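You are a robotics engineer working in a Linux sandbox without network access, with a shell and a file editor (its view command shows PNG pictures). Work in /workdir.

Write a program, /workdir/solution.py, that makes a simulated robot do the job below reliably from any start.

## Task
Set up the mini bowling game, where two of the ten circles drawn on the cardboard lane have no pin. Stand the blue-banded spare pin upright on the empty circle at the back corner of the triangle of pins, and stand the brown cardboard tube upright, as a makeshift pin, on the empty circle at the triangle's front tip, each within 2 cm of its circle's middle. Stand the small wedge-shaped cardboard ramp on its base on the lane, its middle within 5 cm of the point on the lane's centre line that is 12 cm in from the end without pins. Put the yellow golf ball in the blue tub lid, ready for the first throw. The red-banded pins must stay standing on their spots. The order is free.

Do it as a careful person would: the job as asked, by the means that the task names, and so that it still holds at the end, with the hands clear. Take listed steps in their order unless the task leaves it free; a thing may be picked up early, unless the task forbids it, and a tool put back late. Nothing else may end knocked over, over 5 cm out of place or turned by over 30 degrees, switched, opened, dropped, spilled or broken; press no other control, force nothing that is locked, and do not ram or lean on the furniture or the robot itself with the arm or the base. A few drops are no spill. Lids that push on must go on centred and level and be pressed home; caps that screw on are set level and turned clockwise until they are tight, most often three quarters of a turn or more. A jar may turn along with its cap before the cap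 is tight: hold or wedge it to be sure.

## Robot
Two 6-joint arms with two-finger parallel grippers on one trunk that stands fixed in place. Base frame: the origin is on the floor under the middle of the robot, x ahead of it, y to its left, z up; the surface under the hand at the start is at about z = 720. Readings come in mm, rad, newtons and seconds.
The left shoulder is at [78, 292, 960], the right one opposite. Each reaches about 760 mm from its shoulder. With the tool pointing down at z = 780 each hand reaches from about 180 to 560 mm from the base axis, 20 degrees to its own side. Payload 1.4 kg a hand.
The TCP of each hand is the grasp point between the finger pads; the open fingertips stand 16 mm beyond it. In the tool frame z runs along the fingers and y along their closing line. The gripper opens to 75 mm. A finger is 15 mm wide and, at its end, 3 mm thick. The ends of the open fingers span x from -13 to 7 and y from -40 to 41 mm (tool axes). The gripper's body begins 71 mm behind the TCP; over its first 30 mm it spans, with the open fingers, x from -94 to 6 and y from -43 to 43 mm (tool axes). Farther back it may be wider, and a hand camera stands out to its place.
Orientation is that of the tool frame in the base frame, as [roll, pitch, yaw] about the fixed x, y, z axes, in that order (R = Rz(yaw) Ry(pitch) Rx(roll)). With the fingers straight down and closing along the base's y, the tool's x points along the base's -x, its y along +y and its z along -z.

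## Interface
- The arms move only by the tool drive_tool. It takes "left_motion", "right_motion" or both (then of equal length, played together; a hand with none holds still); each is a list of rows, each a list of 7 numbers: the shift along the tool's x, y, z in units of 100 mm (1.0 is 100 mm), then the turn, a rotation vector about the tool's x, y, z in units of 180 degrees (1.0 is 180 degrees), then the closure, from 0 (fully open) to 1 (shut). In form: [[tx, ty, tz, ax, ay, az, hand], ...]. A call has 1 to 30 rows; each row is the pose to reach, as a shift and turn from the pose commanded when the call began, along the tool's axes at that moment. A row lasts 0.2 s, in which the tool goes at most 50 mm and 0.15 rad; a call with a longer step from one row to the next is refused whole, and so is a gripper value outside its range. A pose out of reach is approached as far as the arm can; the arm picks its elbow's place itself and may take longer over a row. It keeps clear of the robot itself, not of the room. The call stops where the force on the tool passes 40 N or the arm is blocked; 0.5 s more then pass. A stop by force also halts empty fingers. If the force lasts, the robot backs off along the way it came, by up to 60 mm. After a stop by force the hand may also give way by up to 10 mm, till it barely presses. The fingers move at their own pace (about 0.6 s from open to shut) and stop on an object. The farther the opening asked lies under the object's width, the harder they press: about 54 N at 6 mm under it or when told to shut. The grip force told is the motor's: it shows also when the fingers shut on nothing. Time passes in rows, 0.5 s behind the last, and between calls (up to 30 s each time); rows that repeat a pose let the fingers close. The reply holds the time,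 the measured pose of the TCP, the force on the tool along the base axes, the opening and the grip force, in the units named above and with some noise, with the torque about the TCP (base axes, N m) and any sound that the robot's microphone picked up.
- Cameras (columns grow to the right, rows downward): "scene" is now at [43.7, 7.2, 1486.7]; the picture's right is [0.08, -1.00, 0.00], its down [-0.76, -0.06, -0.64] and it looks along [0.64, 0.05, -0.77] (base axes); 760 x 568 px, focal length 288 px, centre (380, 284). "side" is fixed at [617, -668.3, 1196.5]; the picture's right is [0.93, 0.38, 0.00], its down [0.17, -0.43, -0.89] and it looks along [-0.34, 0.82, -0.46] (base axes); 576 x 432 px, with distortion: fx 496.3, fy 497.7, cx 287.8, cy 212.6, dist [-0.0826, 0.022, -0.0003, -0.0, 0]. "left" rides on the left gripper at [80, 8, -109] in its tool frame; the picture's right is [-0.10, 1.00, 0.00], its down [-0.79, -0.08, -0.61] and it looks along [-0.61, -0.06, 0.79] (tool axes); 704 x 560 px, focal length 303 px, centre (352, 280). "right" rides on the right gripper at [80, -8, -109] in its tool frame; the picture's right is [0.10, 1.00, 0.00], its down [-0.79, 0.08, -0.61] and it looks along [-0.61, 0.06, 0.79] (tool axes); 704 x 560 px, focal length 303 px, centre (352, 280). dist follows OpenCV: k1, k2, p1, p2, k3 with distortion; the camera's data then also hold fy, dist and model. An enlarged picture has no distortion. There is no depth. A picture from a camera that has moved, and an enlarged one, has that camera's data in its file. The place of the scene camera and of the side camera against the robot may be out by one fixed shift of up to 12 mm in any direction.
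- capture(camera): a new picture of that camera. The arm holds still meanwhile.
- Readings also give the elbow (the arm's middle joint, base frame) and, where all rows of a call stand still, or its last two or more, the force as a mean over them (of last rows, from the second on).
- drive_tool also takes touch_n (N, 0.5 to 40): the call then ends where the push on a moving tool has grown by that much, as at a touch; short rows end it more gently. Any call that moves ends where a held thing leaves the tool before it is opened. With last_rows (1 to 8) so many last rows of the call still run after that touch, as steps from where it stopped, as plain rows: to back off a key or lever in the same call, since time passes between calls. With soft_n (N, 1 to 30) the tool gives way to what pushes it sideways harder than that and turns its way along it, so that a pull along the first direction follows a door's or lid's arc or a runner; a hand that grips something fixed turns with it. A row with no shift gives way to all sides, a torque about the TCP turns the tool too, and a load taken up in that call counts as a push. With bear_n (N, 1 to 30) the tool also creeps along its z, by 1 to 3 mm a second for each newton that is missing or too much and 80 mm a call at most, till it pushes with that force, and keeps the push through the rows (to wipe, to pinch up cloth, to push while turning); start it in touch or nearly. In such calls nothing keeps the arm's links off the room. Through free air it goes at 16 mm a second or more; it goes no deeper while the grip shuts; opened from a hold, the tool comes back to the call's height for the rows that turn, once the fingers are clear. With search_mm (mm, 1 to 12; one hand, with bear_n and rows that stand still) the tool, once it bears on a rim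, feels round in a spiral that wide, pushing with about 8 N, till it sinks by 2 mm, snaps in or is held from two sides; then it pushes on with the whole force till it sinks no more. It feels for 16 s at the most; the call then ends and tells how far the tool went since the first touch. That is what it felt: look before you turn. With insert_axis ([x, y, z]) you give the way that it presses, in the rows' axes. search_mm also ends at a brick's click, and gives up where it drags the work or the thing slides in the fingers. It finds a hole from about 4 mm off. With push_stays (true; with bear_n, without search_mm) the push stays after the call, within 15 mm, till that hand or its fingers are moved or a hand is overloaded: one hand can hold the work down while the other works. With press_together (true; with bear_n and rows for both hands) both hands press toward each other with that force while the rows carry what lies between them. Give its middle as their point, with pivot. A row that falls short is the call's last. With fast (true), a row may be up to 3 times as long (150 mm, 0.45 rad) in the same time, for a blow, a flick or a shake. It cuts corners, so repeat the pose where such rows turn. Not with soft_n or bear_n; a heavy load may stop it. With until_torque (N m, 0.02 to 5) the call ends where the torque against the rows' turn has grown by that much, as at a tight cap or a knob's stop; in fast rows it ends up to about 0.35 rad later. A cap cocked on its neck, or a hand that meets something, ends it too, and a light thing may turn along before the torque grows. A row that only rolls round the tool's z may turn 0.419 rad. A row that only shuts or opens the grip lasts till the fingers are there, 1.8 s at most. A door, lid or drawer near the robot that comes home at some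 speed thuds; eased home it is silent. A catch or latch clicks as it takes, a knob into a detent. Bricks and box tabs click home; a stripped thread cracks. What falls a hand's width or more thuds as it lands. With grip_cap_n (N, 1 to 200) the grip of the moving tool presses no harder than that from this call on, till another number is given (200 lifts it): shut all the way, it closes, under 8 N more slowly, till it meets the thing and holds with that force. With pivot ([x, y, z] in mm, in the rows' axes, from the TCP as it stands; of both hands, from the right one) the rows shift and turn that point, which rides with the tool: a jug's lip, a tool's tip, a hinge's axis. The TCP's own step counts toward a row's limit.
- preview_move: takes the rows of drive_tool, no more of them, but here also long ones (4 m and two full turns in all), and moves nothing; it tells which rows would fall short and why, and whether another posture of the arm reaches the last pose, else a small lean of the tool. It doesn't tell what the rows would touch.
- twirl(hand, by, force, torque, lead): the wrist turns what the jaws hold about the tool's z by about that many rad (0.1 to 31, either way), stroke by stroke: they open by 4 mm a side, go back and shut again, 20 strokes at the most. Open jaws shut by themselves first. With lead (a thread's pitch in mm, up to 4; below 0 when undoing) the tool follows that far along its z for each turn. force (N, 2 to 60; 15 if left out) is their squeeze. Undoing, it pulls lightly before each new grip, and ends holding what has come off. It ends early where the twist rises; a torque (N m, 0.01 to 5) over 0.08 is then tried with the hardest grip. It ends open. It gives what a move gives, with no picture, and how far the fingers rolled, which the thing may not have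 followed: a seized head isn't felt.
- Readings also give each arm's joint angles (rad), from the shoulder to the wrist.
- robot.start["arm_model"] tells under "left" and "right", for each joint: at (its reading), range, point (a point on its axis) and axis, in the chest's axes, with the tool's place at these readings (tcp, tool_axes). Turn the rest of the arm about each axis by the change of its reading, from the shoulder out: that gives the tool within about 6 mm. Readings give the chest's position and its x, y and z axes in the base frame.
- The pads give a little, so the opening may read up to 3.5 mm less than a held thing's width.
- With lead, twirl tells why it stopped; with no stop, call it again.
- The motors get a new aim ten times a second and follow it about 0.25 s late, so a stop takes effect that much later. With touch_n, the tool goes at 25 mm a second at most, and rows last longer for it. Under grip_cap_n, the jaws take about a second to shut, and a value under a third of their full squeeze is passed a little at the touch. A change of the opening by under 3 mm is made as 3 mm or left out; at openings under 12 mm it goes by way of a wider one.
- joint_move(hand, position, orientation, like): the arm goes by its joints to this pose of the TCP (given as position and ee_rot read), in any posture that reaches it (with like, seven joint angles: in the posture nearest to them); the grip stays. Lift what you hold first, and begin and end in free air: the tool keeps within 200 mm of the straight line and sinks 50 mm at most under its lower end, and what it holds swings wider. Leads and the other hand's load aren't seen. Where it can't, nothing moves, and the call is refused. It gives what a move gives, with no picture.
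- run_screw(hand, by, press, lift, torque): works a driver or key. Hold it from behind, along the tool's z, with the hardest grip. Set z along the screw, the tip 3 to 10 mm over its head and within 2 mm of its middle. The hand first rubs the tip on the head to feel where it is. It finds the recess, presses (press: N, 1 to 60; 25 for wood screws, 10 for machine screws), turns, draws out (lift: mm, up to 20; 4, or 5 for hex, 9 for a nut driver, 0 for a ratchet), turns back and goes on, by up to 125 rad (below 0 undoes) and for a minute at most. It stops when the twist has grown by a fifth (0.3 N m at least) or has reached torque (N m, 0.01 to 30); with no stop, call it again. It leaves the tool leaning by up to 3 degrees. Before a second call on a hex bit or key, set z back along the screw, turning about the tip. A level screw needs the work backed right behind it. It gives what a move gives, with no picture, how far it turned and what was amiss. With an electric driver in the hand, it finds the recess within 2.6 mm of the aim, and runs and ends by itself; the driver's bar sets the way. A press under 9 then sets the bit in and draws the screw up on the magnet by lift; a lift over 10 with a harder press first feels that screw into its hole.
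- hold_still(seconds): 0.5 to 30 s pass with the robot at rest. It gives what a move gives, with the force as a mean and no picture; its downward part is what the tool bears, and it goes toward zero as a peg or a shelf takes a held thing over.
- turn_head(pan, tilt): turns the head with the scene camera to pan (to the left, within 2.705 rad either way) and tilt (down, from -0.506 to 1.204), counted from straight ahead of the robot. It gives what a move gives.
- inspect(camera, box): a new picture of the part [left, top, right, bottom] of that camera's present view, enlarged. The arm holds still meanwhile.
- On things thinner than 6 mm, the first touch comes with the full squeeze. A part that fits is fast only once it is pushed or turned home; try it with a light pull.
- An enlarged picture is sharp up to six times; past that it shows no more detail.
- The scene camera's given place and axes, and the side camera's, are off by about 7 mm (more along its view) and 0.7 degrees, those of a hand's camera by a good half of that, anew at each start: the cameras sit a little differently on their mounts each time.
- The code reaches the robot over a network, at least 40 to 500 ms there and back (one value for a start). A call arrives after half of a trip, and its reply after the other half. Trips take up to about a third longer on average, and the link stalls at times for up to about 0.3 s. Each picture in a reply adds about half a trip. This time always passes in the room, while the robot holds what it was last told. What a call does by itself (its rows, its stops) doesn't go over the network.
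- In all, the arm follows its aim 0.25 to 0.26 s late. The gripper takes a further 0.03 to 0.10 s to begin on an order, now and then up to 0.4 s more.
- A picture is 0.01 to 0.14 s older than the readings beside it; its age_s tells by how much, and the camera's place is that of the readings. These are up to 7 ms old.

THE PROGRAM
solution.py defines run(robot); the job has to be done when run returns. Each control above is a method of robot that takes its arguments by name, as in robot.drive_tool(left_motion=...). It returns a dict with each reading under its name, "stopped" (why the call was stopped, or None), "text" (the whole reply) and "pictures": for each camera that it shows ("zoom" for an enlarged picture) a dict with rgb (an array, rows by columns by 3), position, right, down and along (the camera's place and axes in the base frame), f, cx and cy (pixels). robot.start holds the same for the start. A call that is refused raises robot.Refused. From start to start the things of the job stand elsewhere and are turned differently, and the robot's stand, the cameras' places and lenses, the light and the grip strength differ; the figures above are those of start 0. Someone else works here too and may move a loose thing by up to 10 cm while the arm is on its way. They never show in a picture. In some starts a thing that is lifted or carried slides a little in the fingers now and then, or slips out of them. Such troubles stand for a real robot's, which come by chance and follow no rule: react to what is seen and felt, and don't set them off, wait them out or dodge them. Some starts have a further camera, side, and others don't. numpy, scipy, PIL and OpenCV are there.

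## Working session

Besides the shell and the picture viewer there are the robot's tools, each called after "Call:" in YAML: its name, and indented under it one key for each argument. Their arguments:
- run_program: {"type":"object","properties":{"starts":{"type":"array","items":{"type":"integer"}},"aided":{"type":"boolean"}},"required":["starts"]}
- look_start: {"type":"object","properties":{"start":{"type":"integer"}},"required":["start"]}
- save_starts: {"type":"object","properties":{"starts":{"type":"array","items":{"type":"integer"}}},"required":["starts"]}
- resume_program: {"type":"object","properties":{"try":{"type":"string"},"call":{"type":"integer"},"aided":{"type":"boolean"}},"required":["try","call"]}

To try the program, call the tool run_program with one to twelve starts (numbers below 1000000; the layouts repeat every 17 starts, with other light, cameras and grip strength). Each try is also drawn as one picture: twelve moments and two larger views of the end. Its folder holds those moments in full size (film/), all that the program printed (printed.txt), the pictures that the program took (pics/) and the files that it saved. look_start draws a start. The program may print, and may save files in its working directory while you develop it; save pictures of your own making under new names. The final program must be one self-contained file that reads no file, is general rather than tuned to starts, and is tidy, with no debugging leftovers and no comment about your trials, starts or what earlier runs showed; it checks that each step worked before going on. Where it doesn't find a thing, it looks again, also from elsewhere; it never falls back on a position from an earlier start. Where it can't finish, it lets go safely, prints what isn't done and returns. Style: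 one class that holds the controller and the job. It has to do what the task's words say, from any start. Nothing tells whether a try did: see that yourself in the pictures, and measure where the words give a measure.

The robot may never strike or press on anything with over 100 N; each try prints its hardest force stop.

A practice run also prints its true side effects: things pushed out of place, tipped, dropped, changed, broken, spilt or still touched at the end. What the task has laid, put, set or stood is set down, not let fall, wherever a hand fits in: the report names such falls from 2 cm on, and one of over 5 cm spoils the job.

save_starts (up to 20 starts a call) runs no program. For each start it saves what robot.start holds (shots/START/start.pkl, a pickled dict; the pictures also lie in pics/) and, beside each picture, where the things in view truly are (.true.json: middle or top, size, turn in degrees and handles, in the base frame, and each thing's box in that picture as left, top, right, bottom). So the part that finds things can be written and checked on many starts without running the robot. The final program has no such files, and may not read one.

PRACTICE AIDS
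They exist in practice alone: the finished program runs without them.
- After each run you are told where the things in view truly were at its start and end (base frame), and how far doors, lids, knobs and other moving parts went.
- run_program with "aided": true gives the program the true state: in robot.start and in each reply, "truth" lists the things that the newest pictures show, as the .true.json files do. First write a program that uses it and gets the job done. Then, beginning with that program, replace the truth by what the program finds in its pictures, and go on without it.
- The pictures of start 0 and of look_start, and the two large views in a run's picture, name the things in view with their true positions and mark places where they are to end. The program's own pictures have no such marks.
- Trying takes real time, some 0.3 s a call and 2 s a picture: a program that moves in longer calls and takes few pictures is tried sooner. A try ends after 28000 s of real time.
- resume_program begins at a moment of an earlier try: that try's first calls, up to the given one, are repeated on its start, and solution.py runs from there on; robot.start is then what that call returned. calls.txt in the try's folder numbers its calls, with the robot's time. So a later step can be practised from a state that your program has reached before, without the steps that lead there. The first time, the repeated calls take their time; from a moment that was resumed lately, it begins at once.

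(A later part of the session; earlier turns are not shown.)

View /workdir/dev/end023_0.png

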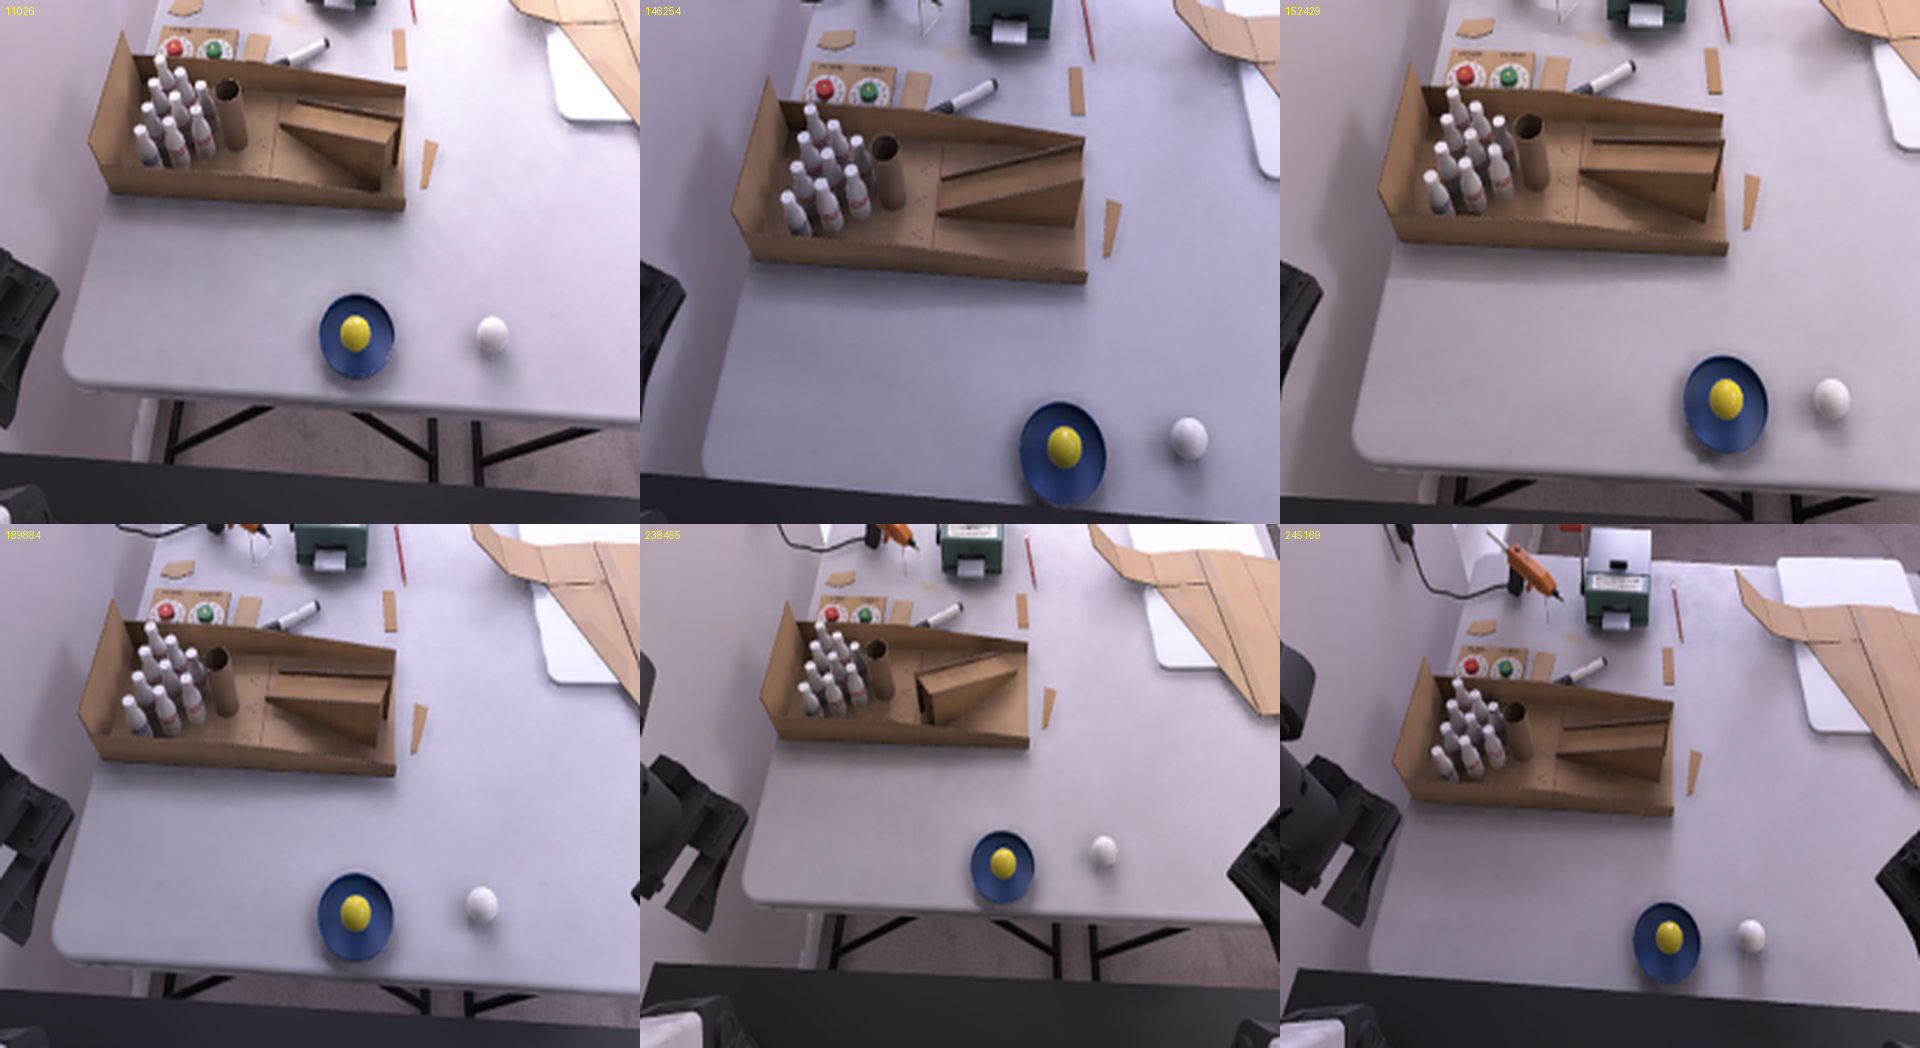

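View /workdir/dev/end023_1.png

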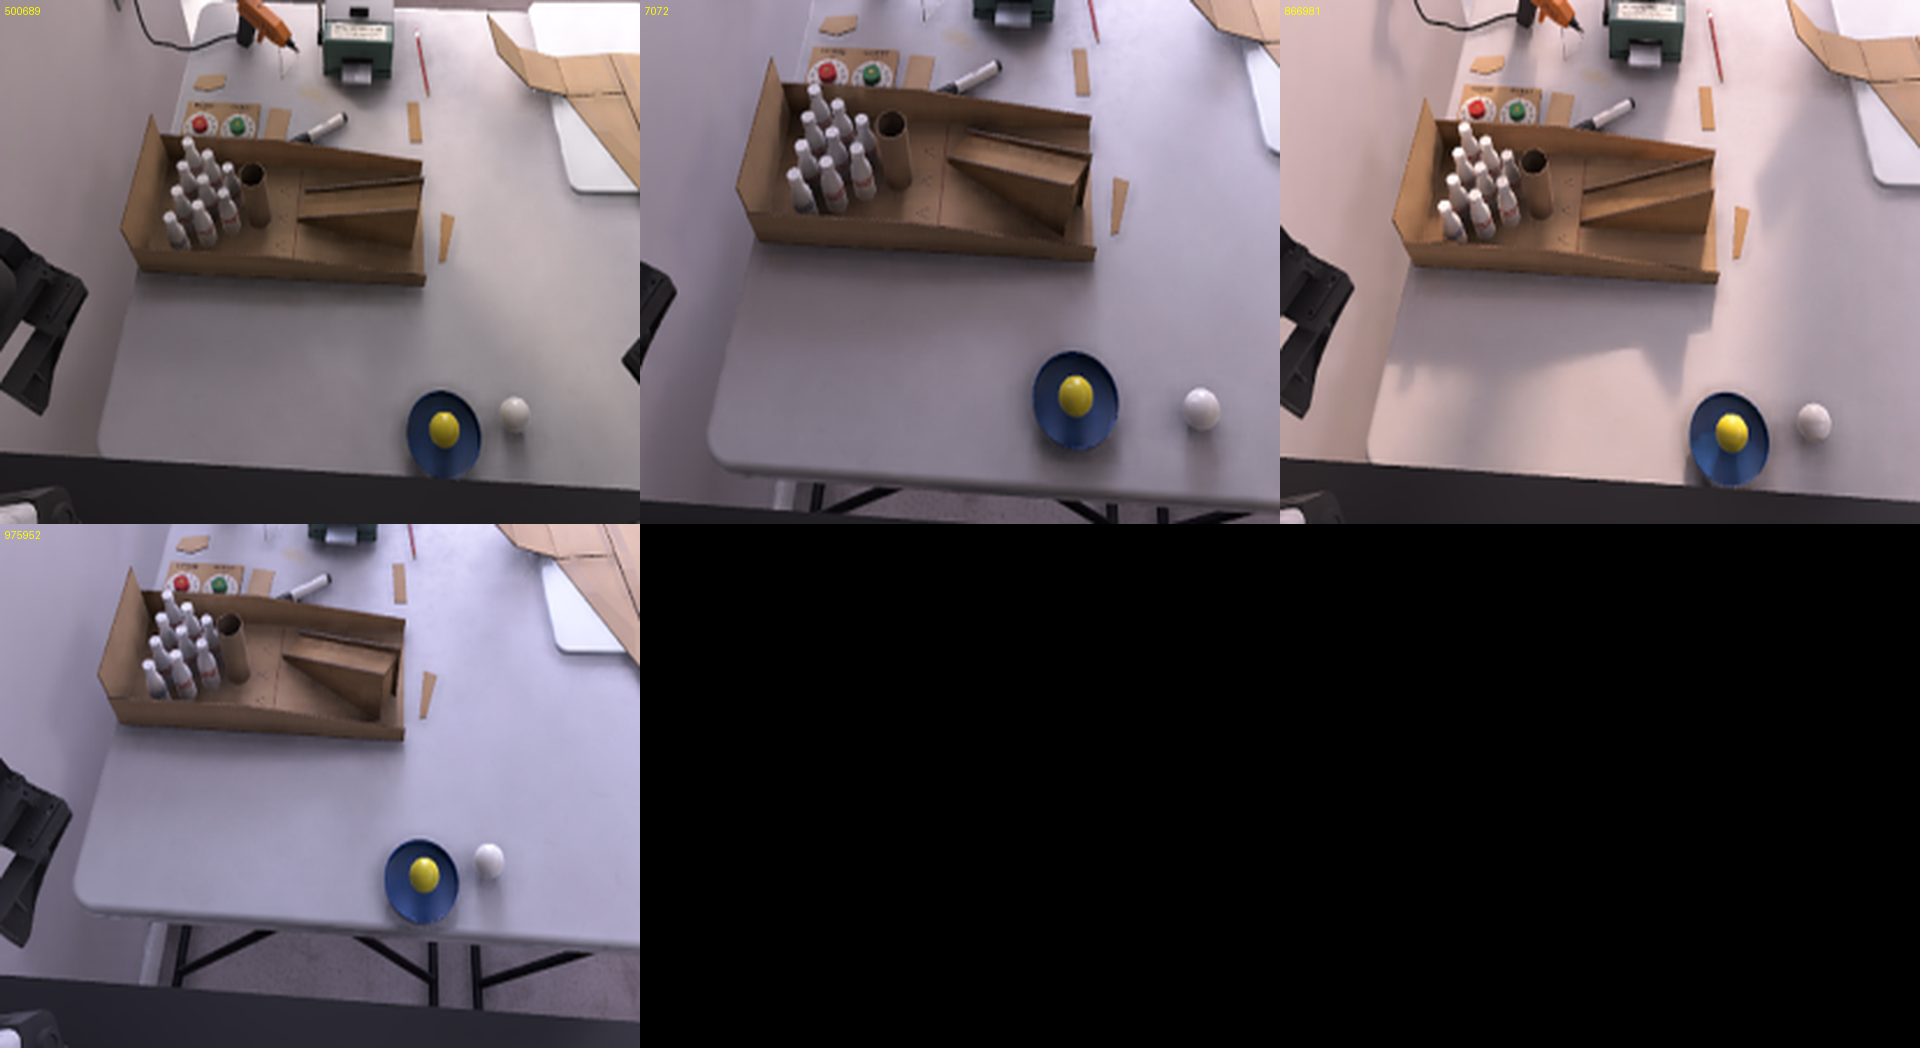

